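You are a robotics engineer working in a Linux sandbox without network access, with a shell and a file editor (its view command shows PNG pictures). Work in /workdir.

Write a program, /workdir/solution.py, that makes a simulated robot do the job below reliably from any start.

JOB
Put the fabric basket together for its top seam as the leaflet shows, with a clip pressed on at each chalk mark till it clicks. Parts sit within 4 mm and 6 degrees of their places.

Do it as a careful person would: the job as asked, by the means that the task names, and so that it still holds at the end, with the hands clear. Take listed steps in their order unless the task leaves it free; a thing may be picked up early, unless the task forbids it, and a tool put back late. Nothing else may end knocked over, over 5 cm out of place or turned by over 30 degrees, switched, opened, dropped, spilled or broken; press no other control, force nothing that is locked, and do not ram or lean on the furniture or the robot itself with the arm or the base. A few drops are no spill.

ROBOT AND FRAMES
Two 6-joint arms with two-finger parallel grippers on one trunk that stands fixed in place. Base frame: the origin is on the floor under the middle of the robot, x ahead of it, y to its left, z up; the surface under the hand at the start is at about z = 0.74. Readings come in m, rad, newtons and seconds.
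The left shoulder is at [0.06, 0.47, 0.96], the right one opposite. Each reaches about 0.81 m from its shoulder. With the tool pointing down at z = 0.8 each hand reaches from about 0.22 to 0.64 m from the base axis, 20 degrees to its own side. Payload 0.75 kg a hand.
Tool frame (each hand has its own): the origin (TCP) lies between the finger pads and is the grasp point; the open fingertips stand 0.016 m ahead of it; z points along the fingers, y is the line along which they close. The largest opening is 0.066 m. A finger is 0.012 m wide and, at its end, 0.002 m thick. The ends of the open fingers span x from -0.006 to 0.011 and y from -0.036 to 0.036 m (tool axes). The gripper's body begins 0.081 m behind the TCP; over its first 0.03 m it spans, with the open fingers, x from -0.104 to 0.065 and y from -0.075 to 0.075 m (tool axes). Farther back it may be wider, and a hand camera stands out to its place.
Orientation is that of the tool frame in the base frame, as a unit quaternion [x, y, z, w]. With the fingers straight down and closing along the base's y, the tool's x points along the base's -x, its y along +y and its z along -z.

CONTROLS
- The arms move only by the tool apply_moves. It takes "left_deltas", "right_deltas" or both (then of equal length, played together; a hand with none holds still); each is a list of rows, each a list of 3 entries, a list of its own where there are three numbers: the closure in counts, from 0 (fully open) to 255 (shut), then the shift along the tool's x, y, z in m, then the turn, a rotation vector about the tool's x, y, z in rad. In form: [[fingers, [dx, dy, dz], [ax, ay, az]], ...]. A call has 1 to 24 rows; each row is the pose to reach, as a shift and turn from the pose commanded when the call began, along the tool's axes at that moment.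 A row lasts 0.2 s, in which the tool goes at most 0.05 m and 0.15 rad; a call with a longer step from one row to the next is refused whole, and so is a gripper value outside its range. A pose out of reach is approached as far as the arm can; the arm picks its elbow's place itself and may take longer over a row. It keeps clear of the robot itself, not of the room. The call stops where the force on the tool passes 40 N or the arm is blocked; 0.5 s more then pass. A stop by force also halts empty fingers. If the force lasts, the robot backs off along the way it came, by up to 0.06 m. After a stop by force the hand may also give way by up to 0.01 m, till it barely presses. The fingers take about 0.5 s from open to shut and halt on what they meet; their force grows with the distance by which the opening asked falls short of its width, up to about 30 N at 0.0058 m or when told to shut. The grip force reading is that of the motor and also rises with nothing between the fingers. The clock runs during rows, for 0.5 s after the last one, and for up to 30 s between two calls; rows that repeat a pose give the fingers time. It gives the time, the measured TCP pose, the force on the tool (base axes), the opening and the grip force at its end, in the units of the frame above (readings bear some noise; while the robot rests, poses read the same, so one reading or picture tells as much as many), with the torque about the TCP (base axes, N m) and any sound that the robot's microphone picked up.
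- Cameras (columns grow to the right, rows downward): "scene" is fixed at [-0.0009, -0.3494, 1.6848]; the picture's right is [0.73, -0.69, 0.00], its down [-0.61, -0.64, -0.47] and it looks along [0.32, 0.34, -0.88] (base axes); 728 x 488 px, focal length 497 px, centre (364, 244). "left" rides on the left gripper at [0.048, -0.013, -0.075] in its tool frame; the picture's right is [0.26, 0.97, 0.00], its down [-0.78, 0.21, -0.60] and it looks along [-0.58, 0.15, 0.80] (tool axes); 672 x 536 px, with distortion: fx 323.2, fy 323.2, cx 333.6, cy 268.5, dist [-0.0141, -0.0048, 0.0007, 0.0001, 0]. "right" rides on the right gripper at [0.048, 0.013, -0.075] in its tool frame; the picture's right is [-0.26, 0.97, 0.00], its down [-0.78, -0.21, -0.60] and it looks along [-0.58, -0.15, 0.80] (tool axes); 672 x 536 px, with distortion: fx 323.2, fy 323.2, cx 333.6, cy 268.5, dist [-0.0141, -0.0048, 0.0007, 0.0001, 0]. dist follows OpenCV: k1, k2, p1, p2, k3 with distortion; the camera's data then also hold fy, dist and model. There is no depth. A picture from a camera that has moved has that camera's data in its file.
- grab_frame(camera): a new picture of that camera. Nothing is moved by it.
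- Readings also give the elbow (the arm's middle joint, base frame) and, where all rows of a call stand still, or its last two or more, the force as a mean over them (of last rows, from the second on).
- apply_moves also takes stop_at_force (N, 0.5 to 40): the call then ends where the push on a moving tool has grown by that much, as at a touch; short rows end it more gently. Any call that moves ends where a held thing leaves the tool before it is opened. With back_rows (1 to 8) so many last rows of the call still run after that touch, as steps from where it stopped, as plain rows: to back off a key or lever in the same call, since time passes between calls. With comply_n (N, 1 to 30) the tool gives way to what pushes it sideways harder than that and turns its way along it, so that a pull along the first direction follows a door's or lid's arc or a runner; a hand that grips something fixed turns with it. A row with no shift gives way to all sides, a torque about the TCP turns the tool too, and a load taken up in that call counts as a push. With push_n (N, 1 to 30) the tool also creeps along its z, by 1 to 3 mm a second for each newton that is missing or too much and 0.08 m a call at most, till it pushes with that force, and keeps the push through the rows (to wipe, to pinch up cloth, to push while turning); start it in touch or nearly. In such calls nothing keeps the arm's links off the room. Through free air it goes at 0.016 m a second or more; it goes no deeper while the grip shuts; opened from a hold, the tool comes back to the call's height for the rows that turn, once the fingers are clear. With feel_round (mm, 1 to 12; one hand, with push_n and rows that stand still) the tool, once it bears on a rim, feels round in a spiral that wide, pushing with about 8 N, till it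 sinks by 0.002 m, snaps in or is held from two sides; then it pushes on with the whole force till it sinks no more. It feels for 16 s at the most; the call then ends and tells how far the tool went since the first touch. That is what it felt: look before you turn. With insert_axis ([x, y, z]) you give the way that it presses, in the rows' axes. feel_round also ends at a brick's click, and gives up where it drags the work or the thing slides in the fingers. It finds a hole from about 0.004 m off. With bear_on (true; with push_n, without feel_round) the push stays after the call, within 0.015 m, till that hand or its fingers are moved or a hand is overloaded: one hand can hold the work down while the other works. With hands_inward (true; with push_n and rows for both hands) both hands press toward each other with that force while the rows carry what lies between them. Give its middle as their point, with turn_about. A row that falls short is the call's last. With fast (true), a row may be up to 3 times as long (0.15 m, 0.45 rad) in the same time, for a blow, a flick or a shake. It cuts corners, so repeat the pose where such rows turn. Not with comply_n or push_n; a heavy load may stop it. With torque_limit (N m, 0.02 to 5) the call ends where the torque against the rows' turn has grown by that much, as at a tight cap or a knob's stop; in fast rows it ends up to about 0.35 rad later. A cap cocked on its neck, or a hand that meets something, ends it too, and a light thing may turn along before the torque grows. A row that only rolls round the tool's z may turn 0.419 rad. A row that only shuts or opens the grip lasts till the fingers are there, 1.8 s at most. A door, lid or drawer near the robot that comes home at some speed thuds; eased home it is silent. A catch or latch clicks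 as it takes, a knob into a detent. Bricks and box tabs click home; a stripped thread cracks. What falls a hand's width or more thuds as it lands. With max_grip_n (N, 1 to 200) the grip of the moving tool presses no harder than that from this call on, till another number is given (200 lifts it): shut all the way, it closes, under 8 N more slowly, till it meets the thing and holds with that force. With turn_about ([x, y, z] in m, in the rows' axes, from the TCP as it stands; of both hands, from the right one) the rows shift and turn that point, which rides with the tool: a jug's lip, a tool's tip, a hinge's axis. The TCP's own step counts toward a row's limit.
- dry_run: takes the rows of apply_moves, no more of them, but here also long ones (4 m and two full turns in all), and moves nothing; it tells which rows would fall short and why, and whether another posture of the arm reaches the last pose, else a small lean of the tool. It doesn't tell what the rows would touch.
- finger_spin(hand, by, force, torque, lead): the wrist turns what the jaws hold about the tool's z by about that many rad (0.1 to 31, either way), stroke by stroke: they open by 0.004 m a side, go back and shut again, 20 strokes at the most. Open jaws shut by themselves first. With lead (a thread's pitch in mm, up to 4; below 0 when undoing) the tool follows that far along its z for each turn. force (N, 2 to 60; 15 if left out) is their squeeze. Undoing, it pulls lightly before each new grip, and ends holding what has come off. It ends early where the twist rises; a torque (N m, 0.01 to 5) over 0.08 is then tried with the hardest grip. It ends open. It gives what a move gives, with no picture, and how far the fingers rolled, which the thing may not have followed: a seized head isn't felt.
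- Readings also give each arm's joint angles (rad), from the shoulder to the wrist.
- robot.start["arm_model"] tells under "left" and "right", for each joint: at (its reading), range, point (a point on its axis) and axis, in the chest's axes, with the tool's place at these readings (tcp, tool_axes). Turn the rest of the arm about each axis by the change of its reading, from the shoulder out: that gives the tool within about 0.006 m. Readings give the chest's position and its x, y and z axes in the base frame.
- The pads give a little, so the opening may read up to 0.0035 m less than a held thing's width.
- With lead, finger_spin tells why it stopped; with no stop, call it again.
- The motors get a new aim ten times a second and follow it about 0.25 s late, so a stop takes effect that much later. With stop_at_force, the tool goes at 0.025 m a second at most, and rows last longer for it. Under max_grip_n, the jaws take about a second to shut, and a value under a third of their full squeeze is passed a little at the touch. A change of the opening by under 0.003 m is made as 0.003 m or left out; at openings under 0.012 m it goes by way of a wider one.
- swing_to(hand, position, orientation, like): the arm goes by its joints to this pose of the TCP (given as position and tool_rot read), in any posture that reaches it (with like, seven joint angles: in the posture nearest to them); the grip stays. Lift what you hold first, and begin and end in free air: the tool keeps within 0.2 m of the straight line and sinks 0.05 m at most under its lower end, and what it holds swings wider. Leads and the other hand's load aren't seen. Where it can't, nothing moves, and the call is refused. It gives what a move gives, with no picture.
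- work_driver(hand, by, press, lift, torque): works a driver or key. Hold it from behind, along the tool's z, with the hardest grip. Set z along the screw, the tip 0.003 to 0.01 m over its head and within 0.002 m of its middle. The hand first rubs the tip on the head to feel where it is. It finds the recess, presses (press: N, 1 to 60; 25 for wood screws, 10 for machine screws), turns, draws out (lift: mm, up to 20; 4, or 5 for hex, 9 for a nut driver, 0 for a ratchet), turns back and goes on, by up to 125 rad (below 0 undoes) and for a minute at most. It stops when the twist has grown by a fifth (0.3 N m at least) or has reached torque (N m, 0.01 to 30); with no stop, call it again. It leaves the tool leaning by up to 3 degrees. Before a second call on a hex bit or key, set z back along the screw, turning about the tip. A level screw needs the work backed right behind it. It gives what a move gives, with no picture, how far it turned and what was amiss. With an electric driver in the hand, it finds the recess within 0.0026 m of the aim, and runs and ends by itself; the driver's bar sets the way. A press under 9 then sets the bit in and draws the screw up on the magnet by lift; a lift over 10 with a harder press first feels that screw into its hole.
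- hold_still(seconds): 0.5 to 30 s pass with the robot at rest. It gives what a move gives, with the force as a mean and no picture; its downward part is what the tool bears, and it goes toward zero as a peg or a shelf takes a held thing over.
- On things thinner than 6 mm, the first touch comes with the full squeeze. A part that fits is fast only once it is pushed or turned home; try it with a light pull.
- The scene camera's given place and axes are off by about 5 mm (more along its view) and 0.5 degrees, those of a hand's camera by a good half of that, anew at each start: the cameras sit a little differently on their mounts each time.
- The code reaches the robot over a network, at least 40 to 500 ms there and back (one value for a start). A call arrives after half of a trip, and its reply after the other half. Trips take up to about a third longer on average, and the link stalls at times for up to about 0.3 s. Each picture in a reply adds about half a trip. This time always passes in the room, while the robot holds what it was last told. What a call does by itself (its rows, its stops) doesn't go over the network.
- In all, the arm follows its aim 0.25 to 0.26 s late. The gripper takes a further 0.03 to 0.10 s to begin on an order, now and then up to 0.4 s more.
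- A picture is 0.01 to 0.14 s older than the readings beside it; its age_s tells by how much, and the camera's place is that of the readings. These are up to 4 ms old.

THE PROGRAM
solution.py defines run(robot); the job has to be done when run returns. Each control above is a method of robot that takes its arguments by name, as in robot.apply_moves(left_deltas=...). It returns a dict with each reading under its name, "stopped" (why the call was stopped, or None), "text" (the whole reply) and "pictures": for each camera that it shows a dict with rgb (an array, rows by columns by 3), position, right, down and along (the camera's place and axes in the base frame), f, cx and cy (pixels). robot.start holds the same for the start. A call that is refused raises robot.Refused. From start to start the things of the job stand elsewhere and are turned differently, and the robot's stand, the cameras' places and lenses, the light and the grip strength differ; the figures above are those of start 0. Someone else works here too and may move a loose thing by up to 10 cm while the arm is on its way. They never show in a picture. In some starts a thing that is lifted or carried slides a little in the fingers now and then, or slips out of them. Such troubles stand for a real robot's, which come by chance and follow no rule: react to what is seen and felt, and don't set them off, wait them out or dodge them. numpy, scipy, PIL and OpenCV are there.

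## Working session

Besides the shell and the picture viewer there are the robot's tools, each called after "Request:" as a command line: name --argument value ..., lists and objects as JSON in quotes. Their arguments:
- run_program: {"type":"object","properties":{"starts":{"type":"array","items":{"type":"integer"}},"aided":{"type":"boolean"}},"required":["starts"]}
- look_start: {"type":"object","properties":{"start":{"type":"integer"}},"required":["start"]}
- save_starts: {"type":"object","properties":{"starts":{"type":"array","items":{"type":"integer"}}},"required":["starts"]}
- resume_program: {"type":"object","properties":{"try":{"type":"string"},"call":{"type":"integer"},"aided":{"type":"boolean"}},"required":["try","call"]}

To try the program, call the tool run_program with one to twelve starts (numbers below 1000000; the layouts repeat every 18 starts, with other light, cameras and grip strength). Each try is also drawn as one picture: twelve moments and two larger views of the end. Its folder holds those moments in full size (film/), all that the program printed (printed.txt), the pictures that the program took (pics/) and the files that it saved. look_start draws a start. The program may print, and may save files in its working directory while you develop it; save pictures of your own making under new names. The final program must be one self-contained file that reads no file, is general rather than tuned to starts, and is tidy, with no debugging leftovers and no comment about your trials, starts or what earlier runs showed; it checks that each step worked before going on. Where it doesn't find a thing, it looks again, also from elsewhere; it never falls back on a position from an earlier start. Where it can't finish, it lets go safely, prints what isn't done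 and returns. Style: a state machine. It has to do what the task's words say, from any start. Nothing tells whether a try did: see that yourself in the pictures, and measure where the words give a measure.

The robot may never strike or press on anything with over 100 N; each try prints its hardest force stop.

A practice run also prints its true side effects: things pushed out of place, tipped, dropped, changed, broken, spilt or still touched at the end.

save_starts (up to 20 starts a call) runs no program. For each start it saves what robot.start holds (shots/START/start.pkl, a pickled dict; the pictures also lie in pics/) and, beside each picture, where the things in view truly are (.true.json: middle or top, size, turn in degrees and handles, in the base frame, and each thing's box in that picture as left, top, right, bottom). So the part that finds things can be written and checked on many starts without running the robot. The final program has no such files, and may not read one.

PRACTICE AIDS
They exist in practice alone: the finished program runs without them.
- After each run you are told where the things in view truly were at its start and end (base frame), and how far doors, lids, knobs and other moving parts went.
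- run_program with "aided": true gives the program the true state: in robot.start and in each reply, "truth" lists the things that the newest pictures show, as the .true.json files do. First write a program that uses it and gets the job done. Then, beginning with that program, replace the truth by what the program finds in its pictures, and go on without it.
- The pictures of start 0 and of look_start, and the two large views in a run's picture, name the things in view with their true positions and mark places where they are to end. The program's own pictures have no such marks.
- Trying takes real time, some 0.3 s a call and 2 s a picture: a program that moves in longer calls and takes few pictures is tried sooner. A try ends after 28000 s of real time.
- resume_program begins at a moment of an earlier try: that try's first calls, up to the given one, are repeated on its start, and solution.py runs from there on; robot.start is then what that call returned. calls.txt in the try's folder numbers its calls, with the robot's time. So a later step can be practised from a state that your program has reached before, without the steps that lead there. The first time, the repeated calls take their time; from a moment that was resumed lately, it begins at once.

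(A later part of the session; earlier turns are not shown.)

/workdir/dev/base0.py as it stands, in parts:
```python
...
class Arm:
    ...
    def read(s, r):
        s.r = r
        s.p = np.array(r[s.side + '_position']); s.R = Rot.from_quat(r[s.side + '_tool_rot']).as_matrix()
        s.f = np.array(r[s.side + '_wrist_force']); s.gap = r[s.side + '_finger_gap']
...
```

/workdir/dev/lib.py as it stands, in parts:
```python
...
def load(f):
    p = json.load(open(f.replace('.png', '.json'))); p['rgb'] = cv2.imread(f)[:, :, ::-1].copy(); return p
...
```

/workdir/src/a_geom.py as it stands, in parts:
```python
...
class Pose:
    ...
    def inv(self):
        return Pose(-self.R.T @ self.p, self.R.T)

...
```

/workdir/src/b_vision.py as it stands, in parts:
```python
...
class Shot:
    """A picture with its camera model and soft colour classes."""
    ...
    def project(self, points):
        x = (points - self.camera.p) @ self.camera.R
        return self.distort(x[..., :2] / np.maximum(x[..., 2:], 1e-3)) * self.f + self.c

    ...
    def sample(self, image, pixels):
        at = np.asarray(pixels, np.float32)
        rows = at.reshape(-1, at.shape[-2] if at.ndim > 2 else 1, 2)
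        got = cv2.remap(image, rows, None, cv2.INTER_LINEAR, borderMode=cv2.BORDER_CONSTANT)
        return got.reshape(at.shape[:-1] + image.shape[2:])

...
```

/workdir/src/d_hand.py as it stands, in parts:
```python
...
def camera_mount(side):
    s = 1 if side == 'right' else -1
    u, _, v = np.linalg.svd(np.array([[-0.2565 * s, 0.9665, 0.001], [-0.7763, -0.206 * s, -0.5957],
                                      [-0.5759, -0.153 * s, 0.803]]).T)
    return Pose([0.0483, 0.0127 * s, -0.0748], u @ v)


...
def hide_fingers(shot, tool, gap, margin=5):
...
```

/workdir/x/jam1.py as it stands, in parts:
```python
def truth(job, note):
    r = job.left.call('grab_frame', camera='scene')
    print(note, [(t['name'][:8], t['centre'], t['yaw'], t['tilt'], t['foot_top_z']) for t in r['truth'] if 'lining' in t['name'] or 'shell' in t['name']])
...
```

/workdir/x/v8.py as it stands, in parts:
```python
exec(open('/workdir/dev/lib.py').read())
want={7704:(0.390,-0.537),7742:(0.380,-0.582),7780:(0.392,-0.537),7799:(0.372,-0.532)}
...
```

```bash
cd /workdir && r=runs/069_start987660; sed -n 338,362p $r/calls.txt | awk '{printf "%s:%s:%s ", $1,$2,substr($4,1,4)}'; echo; cat > x/v9.py <<'E'
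exec(open('/workdir/dev/lib.py').read())
r='runs/069_start987660'
L=[l.split() for l in open(r+'/calls.txt') if l[0].isdigit()]
g=[int(l[0]) for l in L if l[3]=='grab_frame']
fs=sorted(glob.glob(f'{r}/pics/*.png'),key=lambda f:int(os.path.basename(f).split('_')[0])); fs=[f for f in fs if not os.path.basename(f).startswith('000')]
print(len(g),len(fs))
at=dict(zip(g[::-1],fs[::-1])); ims=[]
def put(f,t):
    im=cv2.imread(f); cv2.putText(im,t,(5,25),0,0.8,(0,255,255),2); return im
for c in [c for c in g if 340<=c<=362][:5]: ims.append(put(at[c],f'call {c}'))
for f in fs[::-1]:
    sh=Shot(load(f)); P=np.array([[0.395,-0.538,0.84]]); p=sh.project(P)[0]; d=(P[0]-sh.camera.p)@sh.camera.R[:,2]
    hide_fingers(sh,sh.camera*camera_mount('right').inv(),0.014)
    if d>0.05 and 50<p[0]<620 and 50<p[1]<490 and sh.sample(sh.free,p[None])[0]>0.9:
        im=put(f,'eighth clip '+os.path.basename(f)); cv2.circle(im,tuple(p.astype(int).tolist()),45,(0,255,255),2); ims.append(im); break
ims=[cv2.resize(i,None,fx=0.66,fy=0.66,interpolation=cv2.INTER_AREA) for i in ims]
while len(ims)<6: ims.append(ims[0]*0)
cv2.imwrite('v/a.png',np.vstack([np.hstack(ims[:3]),np.hstack(ims[3:6])]))
E
python3 x/v9.py
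```

```text
338:668.3:grab 339:674.1:appl 340:675.2:appl 341:675.4:grab 342:688.7:appl 343:694.5:appl 344:697.2:appl 345:699.3:appl 346:699.5:grab 347:702.1:appl 348:703.2:appl 349:704.7:appl 350:706.0:appl 351:710.8:appl 352:711.0:grab 353:714.9:appl 354:715.1:grab 355:718.2:appl 356:721.7:appl 357:723.8:appl 358:726.0:appl 359:726.2:grab 360:728.5:appl 361:730.8:appl 362:733.0:appl 
140 140
```

View /workdir/v/a.png

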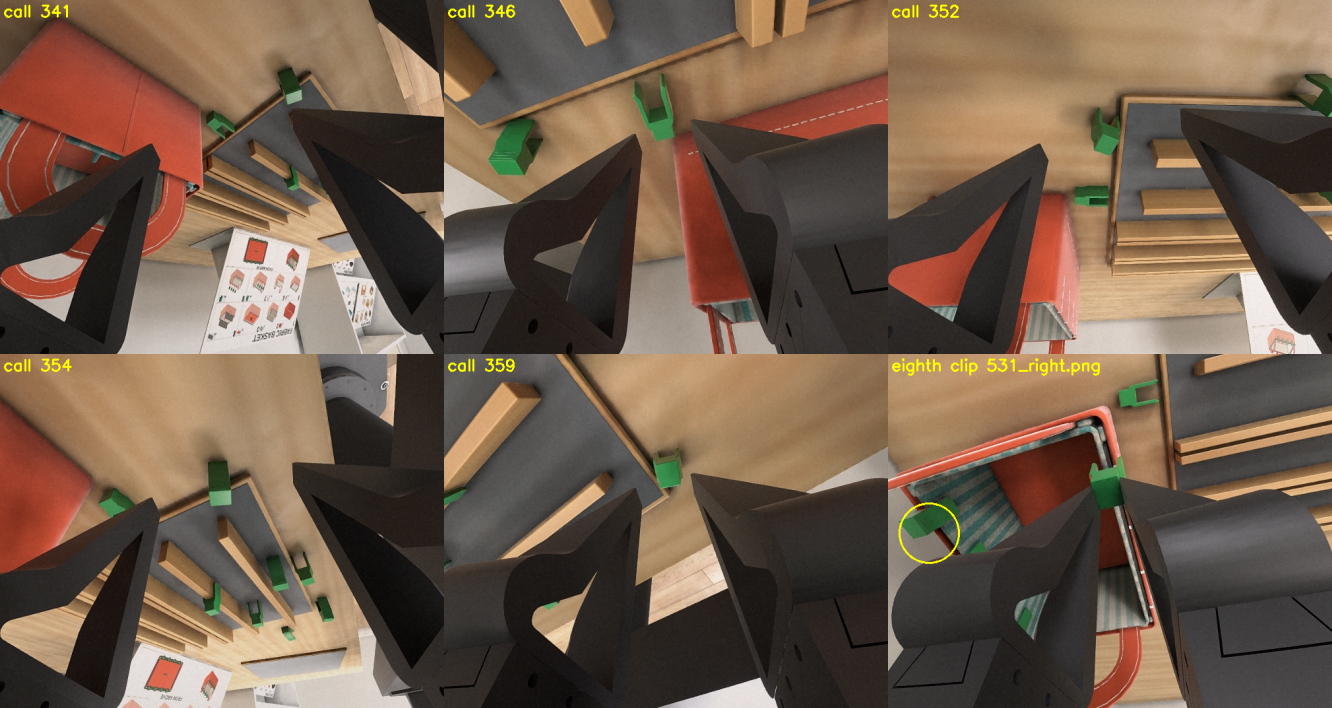

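```bash
cd /workdir && cmp solution.py keep/final_068.py && echo same_as_keep && cmp solution.py runs/069_start987660/solution.py && echo same_as_run069; wc -l solution.py; ls runs | tail -30; grep -n "open(\|np.load\|imread\|imwrite\|truth\|pickle" solution.py
```

```text
same_as_keep
same_as_run069
2195 solution.py
067_start7552
067_start7571
067_start7590
067_start7609
068_start7628
068_start7647
068_start7666
068_start7685
068_start7704
068_start7723
068_start7742
068_start7761
068_start7780
068_start7799
068_start7818
068_start7837
069_start141428
069_start271834
069_start31415
069_start505014
069_start7856
069_start7875
069_start7894
069_start7913
069_start7932
069_start7951
069_start864204
069_start987660
070_start271834
070_start987660
```

```bash
cd /workdir && python3 - <<'E'
import os,re
used=set()
for d in ('runs','shots'):
    if os.path.isdir(d):
        for n in os.listdir(d):
            m=re.search(r'(\d+)$',n)
            if m: used.add(int(m.group(1)))
print(len(used), sorted(u for u in used if u>7000))
c=[8008+19*i for i in range(12)]
print(c,[x%18 for x in c],[x in used for x in c])
E
cat dev/ends.py; df -h /workdir | tail -1
```

```text
221 [7002, 7021, 7040, 7059, 7078, 7097, 7116, 7135, 7154, 7173, 7192, 7211, 7230, 7249, 7268, 7287, 7306, 7325, 7330, 7349, 7368, 7387, 7400, 7419, 7438, 7457, 7476, 7495, 7514, 7533, 7552, 7571, 7590, 7609, 7628, 7647, 7666, 7685, 7704, 7723, 7742, 7761, 7780, 7799, 7818, 7837, 7856, 7875, 7894, 7913, 7932, 7951, 31415, 141428, 271834, 505014, 864204, 987660]
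[8008, 8027, 8046, 8065, 8084, 8103, 8122, 8141, 8160, 8179, 8198, 8217] [16, 17, 0, 1, 2, 3, 4, 5, 6, 7, 8, 9] [False, False, False, False, False, False, False, False, False, False, False, False]
import sys, glob, cv2, numpy as np
tiles=[]
for d in sorted(glob.glob(f'runs/{sys.argv[1]}_start*')):
    im=cv2.imread(sorted(glob.glob(d+'/film/*.png'))[-1])
    b,g,r=[im[...,i].astype(int) for i in range(3)]
    m=(g-r>30)&(g-b>12)
    m[:, :im.shape[1]//3]=0
    ys,xs=np.nonzero(m)
    cx,cy=int(np.median(xs)),int(np.median(ys))+12
    im=cv2.copyMakeBorder(im,80,80,80,80,cv2.BORDER_CONSTANT)
    t=cv2.resize(im[cy+80-48:cy+80+48,cx+80-60:cx+80+60],None,fx=2.7,fy=2.7,interpolation=cv2.INTER_CUBIC)
    cv2.putText(t,d.split('start')[1],(3,16),0,0.55,(0,0,0),2)
    tiles.append(t)
while len(tiles)%4: tiles.append(tiles[0]*0)
cv2.imwrite('v/a.png',np.vstack([np.hstack(tiles[i:i+4]) for i in range(0,len(tiles),4)]))
/dev/vda        252G   34G   48G  42% /
```

Request:
run_program --starts '[8008,8027,8046,8065,8084,8103,8122,8141,8160,8179,8198,8217]'

```text
start 8008: the program ran to its end; ended at 1230 s after 634 calls; force stops 0; side effects: none; picture: runs/071_start8008/film.png
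truly, at the start (base frame, m): basket shell middle [0.485, 0.013, 0.79], turned -77.0 degrees; striped lining middle [0.531, 0.32, 0.796], turned -90.0 degrees; base pad middle [0.366, 0.41, 0.765], turned -67.0 degrees; long stiffener middle [0.573, -0.198, 0.794], turned -90.0 degrees; short stiffener middle [0.572, -0.35, 0.777], turned -90.0 degrees; basket handle middle [0.469, -0.188, 0.8], turned -90.0 degrees; long stiffener middle [0.523, -0.198, 0.794], turned -90.0 degrees; short stiffener middle [0.522, -0.35, 0.777], turned -90.0 degrees; basket handle middle [0.469, -0.332, 0.8], turned -90.0 degrees; binding clip middle [0.431, -0.179, 0.764], turned 59.0 degrees; binding clip middle [0.379, -0.242, 0.764], turned 93.0 degrees; binding clip middle [0.409, -0.29, 0.769], turned -90.0 degrees; binding clip middle [0.409, -0.35, 0.769], turned -90.0 degrees; binding clip middle [0.304, -0.037, 0.749], turned -170.0 degrees; binding clip middle [0.324, -0.259, 0.764], turned 151.0 degrees; binding clip middle [0.316, -0.326, 0.764], turned 172.0 degrees
truly, at the end (base frame, m): basket shell middle [0.45, -0.522, 0.79], turned 1.0 degrees; striped lining middle [0.45, -0.521, 0.792], turned 1.0 degrees; base pad middle [0.451, -0.521, 0.765], turned -178.0 degrees; long stiffener middle [0.45, -0.587, 0.79], turned -179.0 degrees; short stiffener middle [0.361, -0.524, 0.773], turned -89.0 degrees; basket handle middle [0.359, -0.524, 0.854], turned -89.0 degrees; long stiffener middle [0.45, -0.456, 0.79], turned 1.0 degrees; basket handle middle [0.539, -0.52, 0.854], turned -89.0 degrees; binding clip middle [0.47, -0.456, 0.838], turned -179.0 degrees; binding clip middle [0.386, -0.458, 0.838], turned 0.0 degrees; binding clip middle [0.472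, -0.586, 0.838], turned -179.0 degrees; binding clip middle [0.512, -0.455, 0.838], turned -179.0 degrees; binding clip middle [0.428, -0.457, 0.838], turned 1.0 degrees; binding clip middle [0.514, -0.585, 0.838], turned 1.0 degrees; binding clip middle [0.43, -0.587, 0.838], turned -179.0 degrees; basket parts board middle [0.457, 0.32, 0.744], turned -90.0 degrees

start 8027: the program ran to its end; ended at 1195 s after 627 calls; force stops 0; side effects: none; picture: runs/071_start8027/film.png
truly, at the start (base frame, m): basket shell middle [0.485, 0.047, 0.79], turned -86.0 degrees; striped lining middle [0.562, 0.321, 0.796], turned -86.0 degrees; base pad middle [0.381, 0.315, 0.765], turned -88.0 degrees; long stiffener middle [0.573, -0.198, 0.794], turned -90.0 degrees; short stiffener middle [0.572, -0.35, 0.777], turned -90.0 degrees; basket handle middle [0.469, -0.188, 0.8], turned -90.0 degrees; long stiffener middle [0.523, -0.198, 0.794], turned -90.0 degrees; short stiffener middle [0.522, -0.35, 0.777], turned -90.0 degrees; basket handle middle [0.469, -0.332, 0.8], turned -90.0 degrees; binding clip middle [0.423, -0.09, 0.756], turned -5.0 degrees; binding clip middle [0.409, -0.23, 0.769], turned -90.0 degrees; binding clip middle [0.409, -0.29, 0.769], turned -90.0 degrees; binding clip middle [0.409, -0.35, 0.769], turned -90.0 degrees; binding clip middle [0.332, -0.121, 0.764], turned -142.0 degrees; binding clip middle [0.39, -0.161, 0.764], turned 41.0 degrees; binding clip middle [0.286, -0.263, 0.747], turned 120.0 degrees
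truly, at the end (base frame, m): basket shell middle [0.447, -0.522, 0.79], turned -2.0 degrees; striped lining middle [0.447, -0.522, 0.792], turned -2.0 degrees; base pad middle [0.447, -0.521, 0.765], turned -2.0 degrees; long stiffener middle [0.444, -0.587, 0.79], turned 178.0 degrees; basket handle middle [0.358, -0.519, 0.854], turned -92.0 degrees; long stiffener middle [0.449, -0.457, 0.79], turned -2.0 degrees; basket handle middle [0.538, -0.525, 0.854], turned -92.0 degrees; binding clip middle [0.512, -0.459, 0.838], turned -3.0 degrees; binding clip middle [0.386, -0.455, 0.838], turned 178.0 degrees; binding clip middle [0.466, -0.588, 0.838], turned 177.0 degrees; binding clip middle [0.382, -0.585, 0.838], turned -2.0 degrees; binding clip middle [0.47, -0.458, 0.838], turned 178.0 degrees; binding clip middle [0.428, -0.456, 0.838], turned -2.0 degrees; binding clip middle [0.508, -0.589, 0.838], turned -2.0 degrees; binding clip middle [0.424, -0.586, 0.838], turned -2.0 degrees; basket parts board middle [0.457, 0.318, 0.744], turned -88.0 degrees
Setback in put_insert: the part does not hang in the hand as it should
Setback in put_insert: the part does not hang in the hand as it should
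Setback in lower_sheet: it does not go in

start 8046: the program ran to its end; ended at 1076 s after 571 calls; force stops 0; side effects: none; picture: runs/071_start8046/film.png
truly, at the start (base frame, m): basket shell middle [0.435, 0.065, 0.79], turned -92.0 degrees; striped lining middle [0.47, 0.367, 0.796], turned -99.0 degrees; base pad middle [0.321, 0.39, 0.765], turned -99.0 degrees; long stiffener middle [0.523, -0.148, 0.794], turned -90.0 degrees; short stiffener middle [0.522, -0.3, 0.777], turned -90.0 degrees; basket handle middle [0.419, -0.138, 0.8], turned -90.0 degrees; long stiffener middle [0.473, -0.148, 0.794], turned -90.0 degrees; short stiffener middle [0.472, -0.3, 0.777], turned -90.0 degrees; basket handle middle [0.419, -0.282, 0.8], turned -90.0 degrees; binding clip middle [0.325, 0.012, 0.749], turned -173.0 degrees; binding clip middle [0.335, -0.157, 0.764], turned 87.0 degrees; binding clip middle [0.359, -0.24, 0.769], turned -90.0 degrees; binding clip middle [0.367, -0.354, 0.764], turned 47.0 degrees; binding clip middle [0.245, -0.09, 0.756], turned -21.0 degrees; binding clip middle [0.25, -0.223, 0.756], turned 94.0 degrees; binding clip middle [0.279, -0.244, 0.764], turned -5.0 degrees
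truly, at the end (base frame, m): basket shell middle [0.452, -0.47, 0.79], turned 180.0 degrees; striped lining middle [0.452, -0.47, 0.792], turned 180.0 degrees; base pad middle [0.451, -0.471, 0.765], turned -180.0 degrees; long stiffener middle [0.452, -0.535, 0.79], turned 180.0 degrees; short stiffener middle [0.362, -0.469, 0.773], turned -90.0 degrees; basket handle middle [0.363, -0.47, 0.854], turned -90.0 degrees; long stiffener middle [0.453, -0.405, 0.79], turned 0.0 degrees; basket handle middle [0.543, -0.469, 0.854], turned -90.0 degrees; binding clip middle [0.516, -0.405, 0.838], turned 179.0 degrees; binding clip middle [0.432, -0.405, 0.838], turned 179.0 degrees; binding clip middle [0.473, -0.535, 0.838], turned 179.0 degrees; binding clip middle [0.474, -0.405, 0.838], turned 0.0 degrees; binding clip middle [0.39, -0.405, 0.838], turned -180.0 degrees; binding clip middle [0.515, -0.535, 0.838], turned -1.0 degrees; binding clip middle [0.431, -0.535, 0.838], turned 180.0 degrees; basket parts board middle [0.396, 0.378, 0.744], turned -99.0 degrees

start 8065: the program ran to its end; ended at 1359 s after 699 calls; force stops 0; side effects: none; picture: runs/071_start8065/film.png
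truly, at the start (base frame, m): basket shell middle [0.415, 0.081, 0.79], turned -77.0 degrees; striped lining middle [0.517, 0.458, 0.796], turned 120.0 degrees; base pad middle [0.334, 0.374, 0.765], turned -89.0 degrees; long stiffener middle [0.523, -0.148, 0.794], turned -90.0 degrees; short stiffener middle [0.522, -0.3, 0.777], turned -90.0 degrees; basket handle middle [0.419, -0.138, 0.8], turned -90.0 degrees; long stiffener middle [0.473, -0.148, 0.794], turned -90.0 degrees; short stiffener middle [0.472, -0.3, 0.777], turned -90.0 degrees; basket handle middle [0.419, -0.282, 0.8], turned -90.0 degrees; binding clip middle [0.391, -0.085, 0.764], turned 34.0 degrees; binding clip middle [0.359, -0.18, 0.769], turned -90.0 degrees; binding clip middle [0.359, -0.24, 0.769], turned -90.0 degrees; binding clip middle [0.386, -0.314, 0.764], turned 15.0 degrees; binding clip middle [0.338, -0.126, 0.764], turned -26.0 degrees; binding clip middle [0.317, -0.21, 0.764], turned -76.0 degrees; binding clip middle [0.299, -0.24, 0.769], turned -90.0 degrees
truly, at the end (base frame, m): basket shell middle [0.512, -0.471, 0.79], turned 178.0 degrees; striped lining middle [0.512, -0.471, 0.792], turned 178.0 degrees; base pad middle [0.51, -0.472, 0.765], turned 178.0 degrees; long stiffener middle [0.51, -0.537, 0.79], turned 178.0 degrees; basket handle middle [0.423, -0.467, 0.854], turned -92.0 degrees; long stiffener middle [0.514, -0.406, 0.79], turned -2.0 degrees; short stiffener middle [0.602, -0.473, 0.773], turned -92.0 degrees; basket handle middle [0.603, -0.475, 0.854], turned -92.0 degrees; binding clip middle [0.493, -0.406, 0.838], turned -2.0 degrees; binding clip middle [0.573, -0.538, 0.838], turned 178.0 degrees; binding clip middle [0.577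, -0.408, 0.838], turned 178.0 degrees; binding clip middle [0.535, -0.407, 0.838], turned -2.0 degrees; binding clip middle [0.451, -0.404, 0.838], turned 178.0 degrees; binding clip middle [0.531, -0.537, 0.838], turned -2.0 degrees; binding clip middle [0.489, -0.536, 0.838], turned 178.0 degrees; binding clip middle [0.447, -0.535, 0.838], turned 178.0 degrees
Setback in press_clip: the basket is not where it was
Setback in press_clip: the basket is not where it was
Setback in press_clip: the basket is not where it was
Setback in press_clip: the basket is not where it was
Setback in press_clip: the basket is not where it was
Setback in press_clip: the basket is not where it was
Setback in press_clip: the basket is not where it was

start 8084: the program ran to its end; ended at 1173 s after 603 calls; force stops 0; side effects: none; picture: runs/071_start8084/film.png
truly, at the start (base frame, m): basket shell middle [0.48, 0.038, 0.79], turned -73.0 degrees; striped lining middle [0.566, 0.418, 0.796], turned 138.0 degrees; base pad middle [0.379, 0.324, 0.765], turned -88.0 degrees; long stiffener middle [0.573, -0.198, 0.794], turned -90.0 degrees; short stiffener middle [0.572, -0.35, 0.777], turned -90.0 degrees; basket handle middle [0.469, -0.188, 0.8], turned -90.0 degrees; long stiffener middle [0.523, -0.198, 0.794], turned -90.0 degrees; short stiffener middle [0.522, -0.35, 0.777], turned -90.0 degrees; basket handle middle [0.469, -0.332, 0.8], turned -90.0 degrees; binding clip middle [0.38, -0.143, 0.764], turned -95.0 degrees; binding clip middle [0.409, -0.23, 0.769], turned -90.0 degrees; binding clip middle [0.409, -0.29, 0.769], turned -90.0 degrees; binding clip middle [0.375, -0.361, 0.764], turned 151.0 degrees; binding clip middle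 [0.322, -0.127, 0.764], turned 158.0 degrees; binding clip middle [0.319, -0.228, 0.764], turned -168.0 degrees; binding clip middle [0.292, -0.294, 0.749], turned -92.0 degrees
truly, at the end (base frame, m): basket shell middle [0.445, -0.513, 0.79], turned -1.0 degrees; striped lining middle [0.445, -0.513, 0.792], turned 178.0 degrees; base pad middle [0.446, -0.511, 0.765], turned 178.0 degrees; long stiffener middle [0.444, -0.578, 0.79], turned 179.0 degrees; short stiffener middle [0.355, -0.51, 0.773], turned -91.0 degrees; basket handle middle [0.356, -0.509, 0.854], turned -92.0 degrees; long stiffener middle [0.447, -0.448, 0.79], turned -2.0 degrees; basket handle middle [0.536, -0.514, 0.854], turned -91.0 degrees; binding clip middle [0.468, -0.448, 0.838], turned -2.0 degrees; binding clip middle [0.384, -0.446, 0.838], turned 178.0 degrees; binding clip middle [0.464, -0.578, 0.838], turned 178.0 degrees; binding clip middle [0.422, -0.577, 0.838], turned 178.0 degrees; binding clip middle [0.51, -0.449, 0.838], turned -2.0 degrees; binding clip middle [0.426, -0.447, 0.838], turned -2.0 degrees; binding clip middle [0.506, -0.58, 0.838], turned 178.0 degrees; binding clip middle [0.38, -0.576, 0.838], turned 178.0 degrees

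start 8103: the program ran to its end; ended at 1313 s after 650 calls; force stops 0; side effects: none; picture: runs/071_start8103/film.png
truly, at the start (base frame, m): basket shell middle [0.44, 0.083, 0.79], turned -84.0 degrees; striped lining middle [0.49, 0.365, 0.796], turned -94.0 degrees; base pad middle [0.301, 0.312, 0.765], turned -103.0 degrees; long stiffener middle [0.523, -0.148, 0.794], turned -90.0 degrees; short stiffener middle [0.522, -0.3, 0.777], turned -90.0 degrees; basket handle middle [0.419, -0.138, 0.8], turned -90.0 degrees; long stiffener middle [0.473, -0.148, 0.794], turned -90.0 degrees; short stiffener middle [0.472, -0.3, 0.777], turned -90.0 degrees; basket handle middle [0.419, -0.282, 0.8], turned -90.0 degrees; binding clip middle [0.433, -0.039, 0.747], turned -86.0 degrees; binding clip middle [0.376, -0.163, 0.764], turned 92.0 degrees; binding clip middle [0.359, -0.24, 0.769], turned -90.0 degrees; binding clip middle [0.393, -0.305, 0.764], turned -20.0 degrees; binding clip middle [0.296, -0.015, 0.747], turned 164.0 degrees; binding clip middle [0.325, -0.196, 0.764], turned 14.0 degrees; binding clip middle [0.279, -0.213, 0.764], turned -127.0 degrees
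truly, at the end (base frame, m): basket shell middle [0.458, -0.466, 0.79], turned -2.0 degrees; striped lining middle [0.458, -0.466, 0.792], turned -2.0 degrees; base pad middle [0.459, -0.464, 0.765], turned 178.0 degrees; long stiffener middle [0.457, -0.531, 0.79], turned 178.0 degrees; basket handle middle [0.369, -0.462, 0.854], turned -92.0 degrees; long stiffener middle [0.46, -0.401, 0.79], turned -2.0 degrees; basket handle middle [0.549, -0.468, 0.854], turned -92.0 degrees; binding clip middle [0.481, -0.402, 0.838], turned 179.0 degrees; binding clip middle [0.397, -0.399, 0.838], turned -1.0 degrees; binding clip middle [0.477, -0.532, 0.838], turned -2.0 degrees; binding clip middle [0.393, -0.529, 0.838], turned 178.0 degrees; binding clip middle [0.523, -0.403, 0.838], turned -2.0 degrees; binding clip middle [0.519, -0.533, 0.838], turned -2.0 degrees; binding clip middle [0.439, -0.4, 0.838], turned 178.0 degrees; binding clip middle [0.435, -0.53, 0.838], turned 178.0 degrees; basket parts board middle [0.416, 0.37, 0.744], turned -94.0 degrees

start 8122: the program ran to its end; ended at 291 s after 137 calls; force stops 0; side effects: none; picture: runs/071_start8122/film.png
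truly, at the start (base frame, m): basket shell middle [0.496, 0.076, 0.79], turned -76.0 degrees; striped lining middle [0.571, 0.364, 0.796], turned -93.0 degrees; base pad middle [0.421, 0.373, 0.765], turned -93.0 degrees; long stiffener middle [0.623, -0.148, 0.794], turned -90.0 degrees; short stiffener middle [0.622, -0.3, 0.777], turned -90.0 degrees; basket handle middle [0.519, -0.138, 0.8], turned -90.0 degrees; long stiffener middle [0.573, -0.148, 0.794], turned -90.0 degrees; short stiffener middle [0.572, -0.3, 0.777], turned -90.0 degrees; basket handle middle [0.519, -0.282, 0.8], turned -90.0 degrees; binding clip middle [0.46, -0.078, 0.764], turned -126.0 degrees; binding clip middle [0.459, -0.18, 0.769], turned -90.0 degrees; binding clip middle [0.459, -0.24, 0.769], turned -90.0 degrees; binding clip middle [0.439, -0.27, 0.764], turned -6.0 degrees; binding clip middle [0.333, -0.074, 0.756], turned -166.0 degrees; binding clip middle [0.419, -0.15, 0.764], turned 92.0 degrees; binding clip middle [0.376, -0.198, 0.764], turned -93.0 degrees
truly, at the end (base frame, m): basket shell middle [0.561, 0.371, 0.798], turned -91.0 degrees; striped lining middle [0.561, 0.371, 0.8], turned -91.0 degrees; base pad middle [0.421, 0.373, 0.765], turned -93.0 degrees; long stiffener middle [0.623, -0.148, 0.794], turned -90.0 degrees; short stiffener middle [0.622, -0.3, 0.777], turned -90.0 degrees; basket handle middle [0.519, -0.138, 0.8], turned -90.0 degrees; long stiffener middle [0.573, -0.148, 0.794], turned -90.0 degrees; short stiffener middle [0.572, -0.3, 0.777], turned -90.0 degrees; basket handle middle [0.519, -0.282, 0.8], turned -90.0 degrees; binding clip middle [0.46, -0.078, 0.764], turned -126.0 degrees; binding clip middle [0.459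, -0.18, 0.769], turned -90.0 degrees; binding clip middle [0.459, -0.24, 0.769], turned -90.0 degrees; binding clip middle [0.439, -0.27, 0.764], turned -6.0 degrees; binding clip middle [0.333, -0.074, 0.756], turned -166.0 degrees; binding clip middle [0.419, -0.15, 0.764], turned 92.0 degrees; binding clip middle [0.376, -0.198, 0.764], turned -93.0 degrees
Setback in lower_lining: it does not go in
Setback in put_insert: the shell is not where it was
Setback in find_basket: the shell is not found
Setback in find_basket: the shell is not found
Setback in take_insert: the lining is no longer there
Setback in take_insert: the lining is no longer there
Setback in take_insert: the lining is no longer there
Setback in take_insert: the lining is no longer there
Setback in take_insert: the lining is no longer there
Not done: lining, pad, long stiffener, long stiffener, short stiffener, short stiffener, handle, handle, clip, clip, clip, clip, clip, clip, clip, clip

start 8141: the program ran to its end; ended at 1379 s after 623 calls; force stops 0; side effects: none; picture: runs/071_start8141/film.png
truly, at the start (base frame, m): basket shell middle [0.488, 0.072, 0.79], turned -96.0 degrees; striped lining middle [0.579, 0.353, 0.796], turned -70.0 degrees; base pad middle [0.415, 0.352, 0.765], turned -89.0 degrees; long stiffener middle [0.623, -0.148, 0.794], turned -90.0 degrees; short stiffener middle [0.622, -0.3, 0.777], turned -90.0 degrees; basket handle middle [0.519, -0.138, 0.8], turned -90.0 degrees; long stiffener middle [0.573, -0.148, 0.794], turned -90.0 degrees; short stiffener middle [0.572, -0.3, 0.777], turned -90.0 degrees; basket handle middle [0.519, -0.282, 0.8], turned -90.0 degrees; binding clip middle [0.419, -0.041, 0.749], turned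 -8.0 degrees; binding clip middle [0.415, -0.158, 0.764], turned 161.0 degrees; binding clip middle [0.459, -0.24, 0.769], turned -90.0 degrees; binding clip middle [0.4, -0.346, 0.764], turned 162.0 degrees; binding clip middle [0.344, -0.044, 0.756], turned -108.0 degrees; binding clip middle [0.339, -0.182, 0.756], turned 92.0 degrees; binding clip middle [0.38, -0.206, 0.764], turned -1.0 degrees
truly, at the end (base frame, m): basket shell middle [0.432, -0.465, 0.79], turned -179.0 degrees; striped lining middle [0.432, -0.465, 0.792], turned -179.0 degrees; base pad middle [0.431, -0.465, 0.765], turned -179.0 degrees; long stiffener middle [0.434, -0.531, 0.79], turned 1.0 degrees; basket handle middle [0.343, -0.467, 0.854], turned 91.0 degrees; long stiffener middle [0.43, -0.4, 0.79], turned 1.0 degrees; basket handle middle [0.523, -0.462, 0.854], turned -89.0 degrees; binding clip middle [0.452, -0.4, 0.838], turned 2.0 degrees; binding clip middle [0.41, -0.401, 0.838], turned -179.0 degrees; binding clip middle [0.455, -0.53, 0.838], turned -179.0 degrees; binding clip middle [0.494, -0.399, 0.838], turned 1.0 degrees; binding clip middle [0.368, -0.402, 0.838], turned 2.0 degrees; binding clip middle [0.497, -0.529, 0.838], turned 2.0 degrees; binding clip middle [0.413, -0.531, 0.838], turned -179.0 degrees; basket parts board middle [0.491, 0.353, 0.744], turned -89.0 degrees; basket parts board middle [0.503, -0.21, 0.756], turned -90.0 degrees
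Setback in check_insert: the pad sat too high
Setback in lower_sheet: the long stiffener has missed its gap

start 8160: the program ran to its end; ended at 1400 s after 672 calls; force stops 0; side effects: none; picture: runs/071_start8160/film.png
truly, at the start (base frame, m): basket shell middle [0.507, 0.08, 0.79], turned -90.0 degrees; striped lining middle [0.583, 0.353, 0.796], turned -88.0 degrees; base pad middle [0.415, 0.32, 0.765], turned -88.0 degrees; long stiffener middle [0.623, -0.148, 0.794], turned -90.0 degrees; short stiffener middle [0.622, -0.3, 0.777], turned -90.0 degrees; basket handle middle [0.519, -0.138, 0.8], turned -90.0 degrees; long stiffener middle [0.573, -0.148, 0.794], turned -90.0 degrees; short stiffener middle [0.572, -0.3, 0.777], turned -90.0 degrees; basket handle middle [0.519, -0.282, 0.8], turned -90.0 degrees; binding clip middle [0.48, -0.132, 0.764], turned -98.0 degrees; binding clip middle [0.459, -0.24, 0.769], turned -90.0 degrees; binding clip middle [0.436, -0.31, 0.764], turned 20.0 degrees; binding clip middle [0.43, -0.019, 0.748], turned 3.0 degrees; binding clip middle [0.343, -0.172, 0.749], turned -60.0 degrees; binding clip middle [0.366, -0.219, 0.764], turned 135.0 degrees; binding clip middle [0.34, -0.281, 0.756], turned 41.0 degrees
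truly, at the end (base frame, m): basket shell middle [0.435, -0.468, 0.79], turned 178.0 degrees; striped lining middle [0.435, -0.468, 0.792], turned 178.0 degrees; base pad middle [0.434, -0.467, 0.765], turned 178.0 degrees; long stiffener middle [0.434, -0.534, 0.79], turned -2.0 degrees; basket handle middle [0.346, -0.464, 0.854], turned 88.0 degrees; long stiffener middle [0.437, -0.403, 0.79], turned -2.0 degrees; basket handle middle [0.526, -0.47, 0.854], turned -92.0 degrees; binding clip middle [0.501, -0.406, 0.838], turned 178.0 degrees; binding clip middle [0.417, -0.403, 0.838], turned 178.0 degrees; binding clip middle [0.454, -0.534, 0.838], turned -2.0 degrees; binding clip middle [0.37, -0.531, 0.838], turned -2.0 degrees; binding clip middle [0.459, -0.404, 0.838], turned -2.0 degrees; binding clip middle [0.375, -0.401, 0.838], turned 178.0 degrees; binding clip middle [0.496, -0.536, 0.838], turned -2.0 degrees; binding clip middle [0.412, -0.533, 0.838], turned -2.0 degrees; basket parts board middle [0.509, 0.351, 0.744], turned -88.0 degrees

start 8179: the program ran to its end; ended at 1063 s after 551 calls; force stops 0; side effects: none; picture: runs/071_start8179/film.png
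truly, at the start (base frame, m): basket shell middle [0.428, 0.07, 0.79], turned -85.0 degrees; striped lining middle [0.475, 0.358, 0.796], turned -97.0 degrees; base pad middle [0.326, 0.375, 0.765], turned -97.0 degrees; long stiffener middle [0.523, -0.148, 0.794], turned -90.0 degrees; short stiffener middle [0.522, -0.3, 0.777], turned -90.0 degrees; basket handle middle [0.419, -0.138, 0.8], turned -90.0 degrees; long stiffener middle [0.473, -0.148, 0.794], turned -90.0 degrees; short stiffener middle [0.472, -0.3, 0.777], turned -90.0 degrees; basket handle middle [0.419, -0.282, 0.8], turned -90.0 degrees; binding clip middle [0.359, -0.12, 0.769], turned -90.0 degrees; binding clip middle [0.338, -0.159, 0.764], turned -159.0 degrees; binding clip middle [0.359, -0.24, 0.769], turned -90.0 degrees; binding clip middle [0.327, -0.346, 0.764], turned -47.0 degrees; binding clip middle [0.299, -0.12, 0.769], turned -90.0 degrees; binding clip middle [0.277, -0.205, 0.764], turned 118.0 degrees; binding clip middle [0.299, -0.24, 0.769], turned -90.0 degrees
truly, at the end (base frame, m): basket shell middle [0.482, -0.471, 0.79], turned 0.0 degrees; striped lining middle [0.482, -0.471, 0.792], turned -180.0 degrees; base pad middle [0.483, -0.47, 0.765], turned -180.0 degrees; long stiffener middle [0.484, -0.536, 0.79], turned -180.0 degrees; short stiffener middle [0.392, -0.473, 0.773], turned -90.0 degrees; basket handle middle [0.393, -0.472, 0.854], turned -90.0 degrees; long stiffener middle [0.482, -0.406, 0.79], turned 0.0 degrees; basket handle middle [0.574, -0.471, 0.854], turned -90.0 degrees; binding clip middle [0.503, -0.406, 0.838], turned 0.0 degrees; binding clip middle [0.461, -0.406, 0.838], turned -180.0 degrees; binding clip middle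 [0.504, -0.536, 0.838], turned 0.0 degrees; binding clip middle [0.462, -0.536, 0.838], turned -179.0 degrees; binding clip middle [0.545, -0.406, 0.838], turned -180.0 degrees; binding clip middle [0.419, -0.407, 0.838], turned 0.0 degrees; binding clip middle [0.546, -0.536, 0.838], turned -180.0 degrees; binding clip middle [0.42, -0.537, 0.838], turned 0.0 degrees
Setback in lower_sheet: it does not go in

start 8198: the program ran to its end; ended at 1188 s after 584 calls; force stops 0; side effects: none; picture: runs/071_start8198/film.png
truly, at the start (base frame, m): basket shell middle [0.435, 0.094, 0.79], turned -72.0 degrees; striped lining middle [0.519, 0.454, 0.796], turned 77.0 degrees; base pad middle [0.331, 0.37, 0.765], turned -90.0 degrees; long stiffener middle [0.521, -0.148, 0.794], turned -90.0 degrees; short stiffener middle [0.522, -0.3, 0.777], turned -90.0 degrees; basket handle middle [0.419, -0.138, 0.8], turned -90.0 degrees; long stiffener middle [0.471, -0.148, 0.794], turned -90.0 degrees; short stiffener middle [0.472, -0.3, 0.777], turned -90.0 degrees; basket handle middle [0.419, -0.282, 0.8], turned -90.0 degrees; binding clip middle [0.379, -0.068, 0.764], turned 139.0 degrees; binding clip middle [0.343, -0.174, 0.764], turned 75.0 degrees; binding clip middle [0.359, -0.24, 0.769], turned -90.0 degrees; binding clip middle [0.393, -0.342, 0.764], turned 18.0 degrees; binding clip middle [0.248, -0.077, 0.756], turned -175.0 degrees; binding clip middle [0.282, -0.139, 0.764], turned -35.0 degrees; binding clip middle [0.282, -0.3, 0.764], turned -69.0 degrees
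truly, at the end (base frame, m): basket shell middle [0.476, -0.469, 0.79], turned -1.0 degrees; striped lining middle [0.476, -0.469, 0.792], turned 179.0 degrees; base pad middle [0.476, -0.467, 0.765], turned 179.0 degrees; long stiffener middle [0.476, -0.534, 0.79], turned 179.0 degrees; basket handle middle [0.385, -0.466, 0.854], turned -91.0 degrees; long stiffener middle [0.477, -0.404, 0.79], turned -1.0 degrees; basket handle middle [0.567, -0.469, 0.854], turned -91.0 degrees; binding clip middle [0.498, -0.404, 0.838], turned -1.0 degrees; binding clip middle [0.414, -0.403, 0.838], turned 0.0 degrees; binding clip middle [0.496, -0.534, 0.838], turned 179.0 degrees; binding clip middle [0.412, -0.533, 0.838], turned -1.0 degrees; binding clip middle [0.54, -0.405, 0.838], turned 0.0 degrees; binding clip middle [0.456, -0.403, 0.838], turned 179.0 degrees; binding clip middle [0.538, -0.535, 0.838], turned 179.0 degrees; binding clip middle [0.454, -0.534, 0.838], turned 180.0 degrees; basket parts board middle [0.407, 0.37, 0.744], turned -90.0 degrees
Setback in lower_sheet: it does not go in

start 8217: the program ran to its end; ended at 971 s after 524 calls; force stops 0; side effects: none; picture: runs/071_start8217/film.png
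truly, at the start (base frame, m): basket shell middle [0.463, 0.027, 0.79], turned -116.0 degrees; striped lining middle [0.518, 0.317, 0.796], turned -95.0 degrees; base pad middle [0.369, 0.329, 0.765], turned -95.0 degrees; long stiffener middle [0.573, -0.198, 0.794], turned -90.0 degrees; short stiffener middle [0.572, -0.35, 0.777], turned -90.0 degrees; basket handle middle [0.469, -0.188, 0.8], turned -90.0 degrees; long stiffener middle [0.523, -0.198, 0.794], turned -90.0 degrees; short stiffener middle [0.522, -0.35, 0.777], turned -90.0 degrees; basket handle middle [0.469, -0.332, 0.8], turned -90.0 degrees; binding clip middle [0.443, -0.162, 0.764], turned 172.0 degrees; binding clip middle [0.39, -0.253, 0.764], turned -162.0 degrees; binding clip middle [0.409, -0.29, 0.769], turned -90.0 degrees; binding clip middle [0.394, -0.359, 0.764], turned -43.0 degrees; binding clip middle [0.291, -0.162, 0.756], turned -22.0 degrees; binding clip middle [0.299, -0.273, 0.756], turned 156.0 degrees; binding clip middle [0.368, -0.319, 0.764], turned -168.0 degrees
truly, at the end (base frame, m): basket shell middle [0.442, -0.519, 0.79], turned 180.0 degrees; striped lining middle [0.443, -0.519, 0.792], turned -1.0 degrees; base pad middle [0.441, -0.519, 0.765], turned 0.0 degrees; long stiffener middle [0.443, -0.584, 0.79], turned 179.0 degrees; short stiffener middle [0.353, -0.518, 0.773], turned -91.0 degrees; basket handle middle [0.352, -0.519, 0.854], turned -91.0 degrees; long stiffener middle [0.444, -0.454, 0.79], turned -1.0 degrees; short stiffener middle [0.533, -0.52, 0.773], turned -90.0 degrees; basket handle middle [0.532, -0.519, 0.854], turned -91.0 degrees; binding clip middle [0.464, -0.454, 0.838], turned -1.0 degrees; binding clip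 middle [0.38, -0.454, 0.838], turned 179.0 degrees; binding clip middle [0.505, -0.585, 0.838], turned 179.0 degrees; binding clip middle [0.421, -0.584, 0.838], turned -1.0 degrees; binding clip middle [0.506, -0.455, 0.838], turned -1.0 degrees; binding clip middle [0.422, -0.454, 0.838], turned -1.0 degrees; binding clip middle [0.463, -0.585, 0.838], turned 179.0 degrees
Setback in lower_sheet: it does not go in
```

```bash
cd /workdir && python3 dev/ends.py 071 && cat runs/071_start8122/printed.txt && sed -n 1,140p runs/071_start8122/calls.txt | cut -c1-200; ls runs/071_start8122/pics | head -150 | tr '\n' ' '
```

```text
Setback in lower_lining: it does not go in
Setback in put_insert: the shell is not where it was
Setback in find_basket: the shell is not found
Setback in find_basket: the shell is not found
Setback in take_insert: the lining is no longer there
Setback in take_insert: the lining is no longer there
Setback in take_insert: the lining is no longer there
Setback in take_insert: the lining is no longer there
Setback in take_insert: the lining is no longer there
Not done: lining, pad, long stiffener, long stiffener, short stiffener, short stiffener, handle, handle, clip, clip, clip, clip, clip, clip, clip, clip
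1 3.8 s apply_moves
2 5.8 s apply_moves
3 6.2 s grab_frame
4 9.1 s apply_moves
5 9.4 s grab_frame
6 13.9 s apply_moves
7 14.2 s grab_frame
8 20.4 s apply_moves
9 20.7 s grab_frame
10 26.4 s apply_moves
11 26.8 s grab_frame
12 30.7 s apply_moves
13 31.0 s grab_frame
14 34.4 s apply_moves
15 34.7 s grab_frame
16 38.7 s apply_moves
17 41.9 s apply_moves
18 42.2 s grab_frame
19 46.0 s apply_moves
20 46.4 s grab_frame
21 51.9 s apply_moves
22 52.2 s grab_frame
23 56.6 s apply_moves
24 57.0 s grab_frame
25 60.7 s apply_moves
26 61.0 s grab_frame
27 64.3 s apply_moves
28 64.7 s grab_frame
29 67.0 s apply_moves
30 70.9 s apply_moves
31 71.2 s grab_frame
32 73.9 s apply_moves
33 76.4 s apply_moves
34 78.8 s apply_moves
35 81.6 s apply_moves
36 83.2 s apply_moves
37 88.6 s apply_moves
38 88.9 s grab_frame
39 91.6 s apply_moves
40 94.0 s apply_moves
41 94.3 s grab_frame
42 98.0 s apply_moves
43 100.0 s apply_moves
44 101.7 s apply_moves
45 104.0 s apply_moves
46 104.3 s grab_frame
47 106.5 s apply_moves
48 109.9 s apply_moves
49 113.6 s apply_moves
50 114.1 s grab_frame
51 117.0 s apply_moves
52 117.3 s grab_frame
53 122.6 s apply_moves
54 122.9 s grab_frame
55 127.2 s apply_moves
56 127.5 s grab_frame
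57 131.6 s apply_moves
58 132.0 s grab_frame
59 135.9 s apply_moves
60 136.2 s grab_frame
61 139.4 s apply_moves
62 139.7 s grab_frame
63 142.8 s apply_moves
64 143.2 s grab_frame
65 147.2 s apply_moves
66 147.6 s grab_frame
67 150.5 s apply_moves
68 150.8 s grab_frame
69 155.7 s apply_moves
70 156.0 s grab_frame
71 160.5 s apply_moves
72 160.8 s grab_frame
73 165.0 s apply_moves
74 165.3 s grab_frame
75 168.8 s apply_moves
76 169.2 s grab_frame
77 172.7 s apply_moves
78 173.0 s grab_frame
79 176.1 s apply_moves
80 176.4 s grab_frame
81 183.1 s apply_moves
82 185.5 s apply_moves
83 186.9 s apply_moves
84 188.6 s apply_moves
85 190.0 s apply_moves
86 193.7 s apply_moves
87 197.4 s apply_moves
88 197.7 s grab_frame
89 202.0 s apply_moves
90 202.2 s grab_frame
91 204.8 s apply_moves
92 205.2 s grab_frame
93 206.9 s apply_moves
94 212.0 s apply_moves
95 212.3 s grab_frame
96 213.8 s apply_moves
97 215.4 s apply_moves
98 216.8 s apply_moves
99 220.5 s apply_moves
100 220.8 s grab_frame
101 222.5 s apply_moves
102 226.2 s apply_moves
103 226.5 s grab_frame
104 227.9 s apply_moves
105 229.6 s apply_moves
106 231.0 s apply_moves
107 234.6 s apply_moves
108 234.9 s grab_frame
109 237.6 s apply_moves
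110 241.5 s apply_moves
111 241.8 s grab_frame
112 243.3 s apply_moves
113 244.9 s apply_moves
114 246.3 s apply_moves
115 250.0 s apply_moves
116 250.3 s grab_frame
117 252.1 s apply_moves
118 255.7 s apply_moves
119 256.0 s grab_frame
120 257.5 s apply_moves
121 259.2 s apply_moves
122 260.6 s apply_moves
123 264.2 s apply_moves
124 264.6 s grab_frame
125 268.8 s apply_moves
126 269.1 s grab_frame
127 271.7 s apply_moves
128 272.0 s grab_frame
129 273.7 s apply_moves
130 279.0 s apply_moves
131 279.3 s grab_frame
132 280.8 s apply_moves
133 282.4 s apply_moves
134 283.9 s apply_moves
135 287.9 s apply_moves
136 289.6 s apply_moves
137 291.2 s apply_moves
000_left.json 000_left.png 000_right.json 000_right.png 000_scene.json 000_scene.png 004_right.json 004_right.png 006_right.json 006_right.png 009_right.json 009_right.png 012_right.json 012_right.png 015_right.json 015_right.png 017_right.json 017_right.png 020_right.json 020_right.png 024_left.json 024_left.png 026_left.json 026_left.png 029_left.json 029_left.png 031_left.json 031_left.png 034_left.json 034_left.png 037_left.json 037_left.png 041_left.json 041_left.png 051_left.json 051_left.png 055_left.json 055_left.png 061_left.json 061_left.png 067_right.json 067_right.png 069_right.json 069_right.png 072_right.json 072_right.png 074_right.json 074_right.png 077_right.json 077_right.png 079_right.json 079_right.png 082_right.json 082_right.png 084_right.json 084_right.png 087_right.json 087_right.png 089_right.json 089_right.png 092_right.json 092_right.png 094_right.json 094_right.png 097_right.json 097_right.png 099_right.json 099_right.png 101_right.json 101_right.png 104_right.json 104_right.png 114_left.json 114_left.png 116_left.json 116_left.png 118_left.json 118_left.png 122_left.json 122_left.png 127_left.json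 127_left.png 131_left.json 131_left.png 136_left.json 136_left.png 140_left.json 140_left.png 145_left.json 145_left.png 149_left.json 149_left.png 154_left.json 154_left.png 156_left.json 156_left.png 159_left.json 159_left.png 162_left.json 162_left.png 
```

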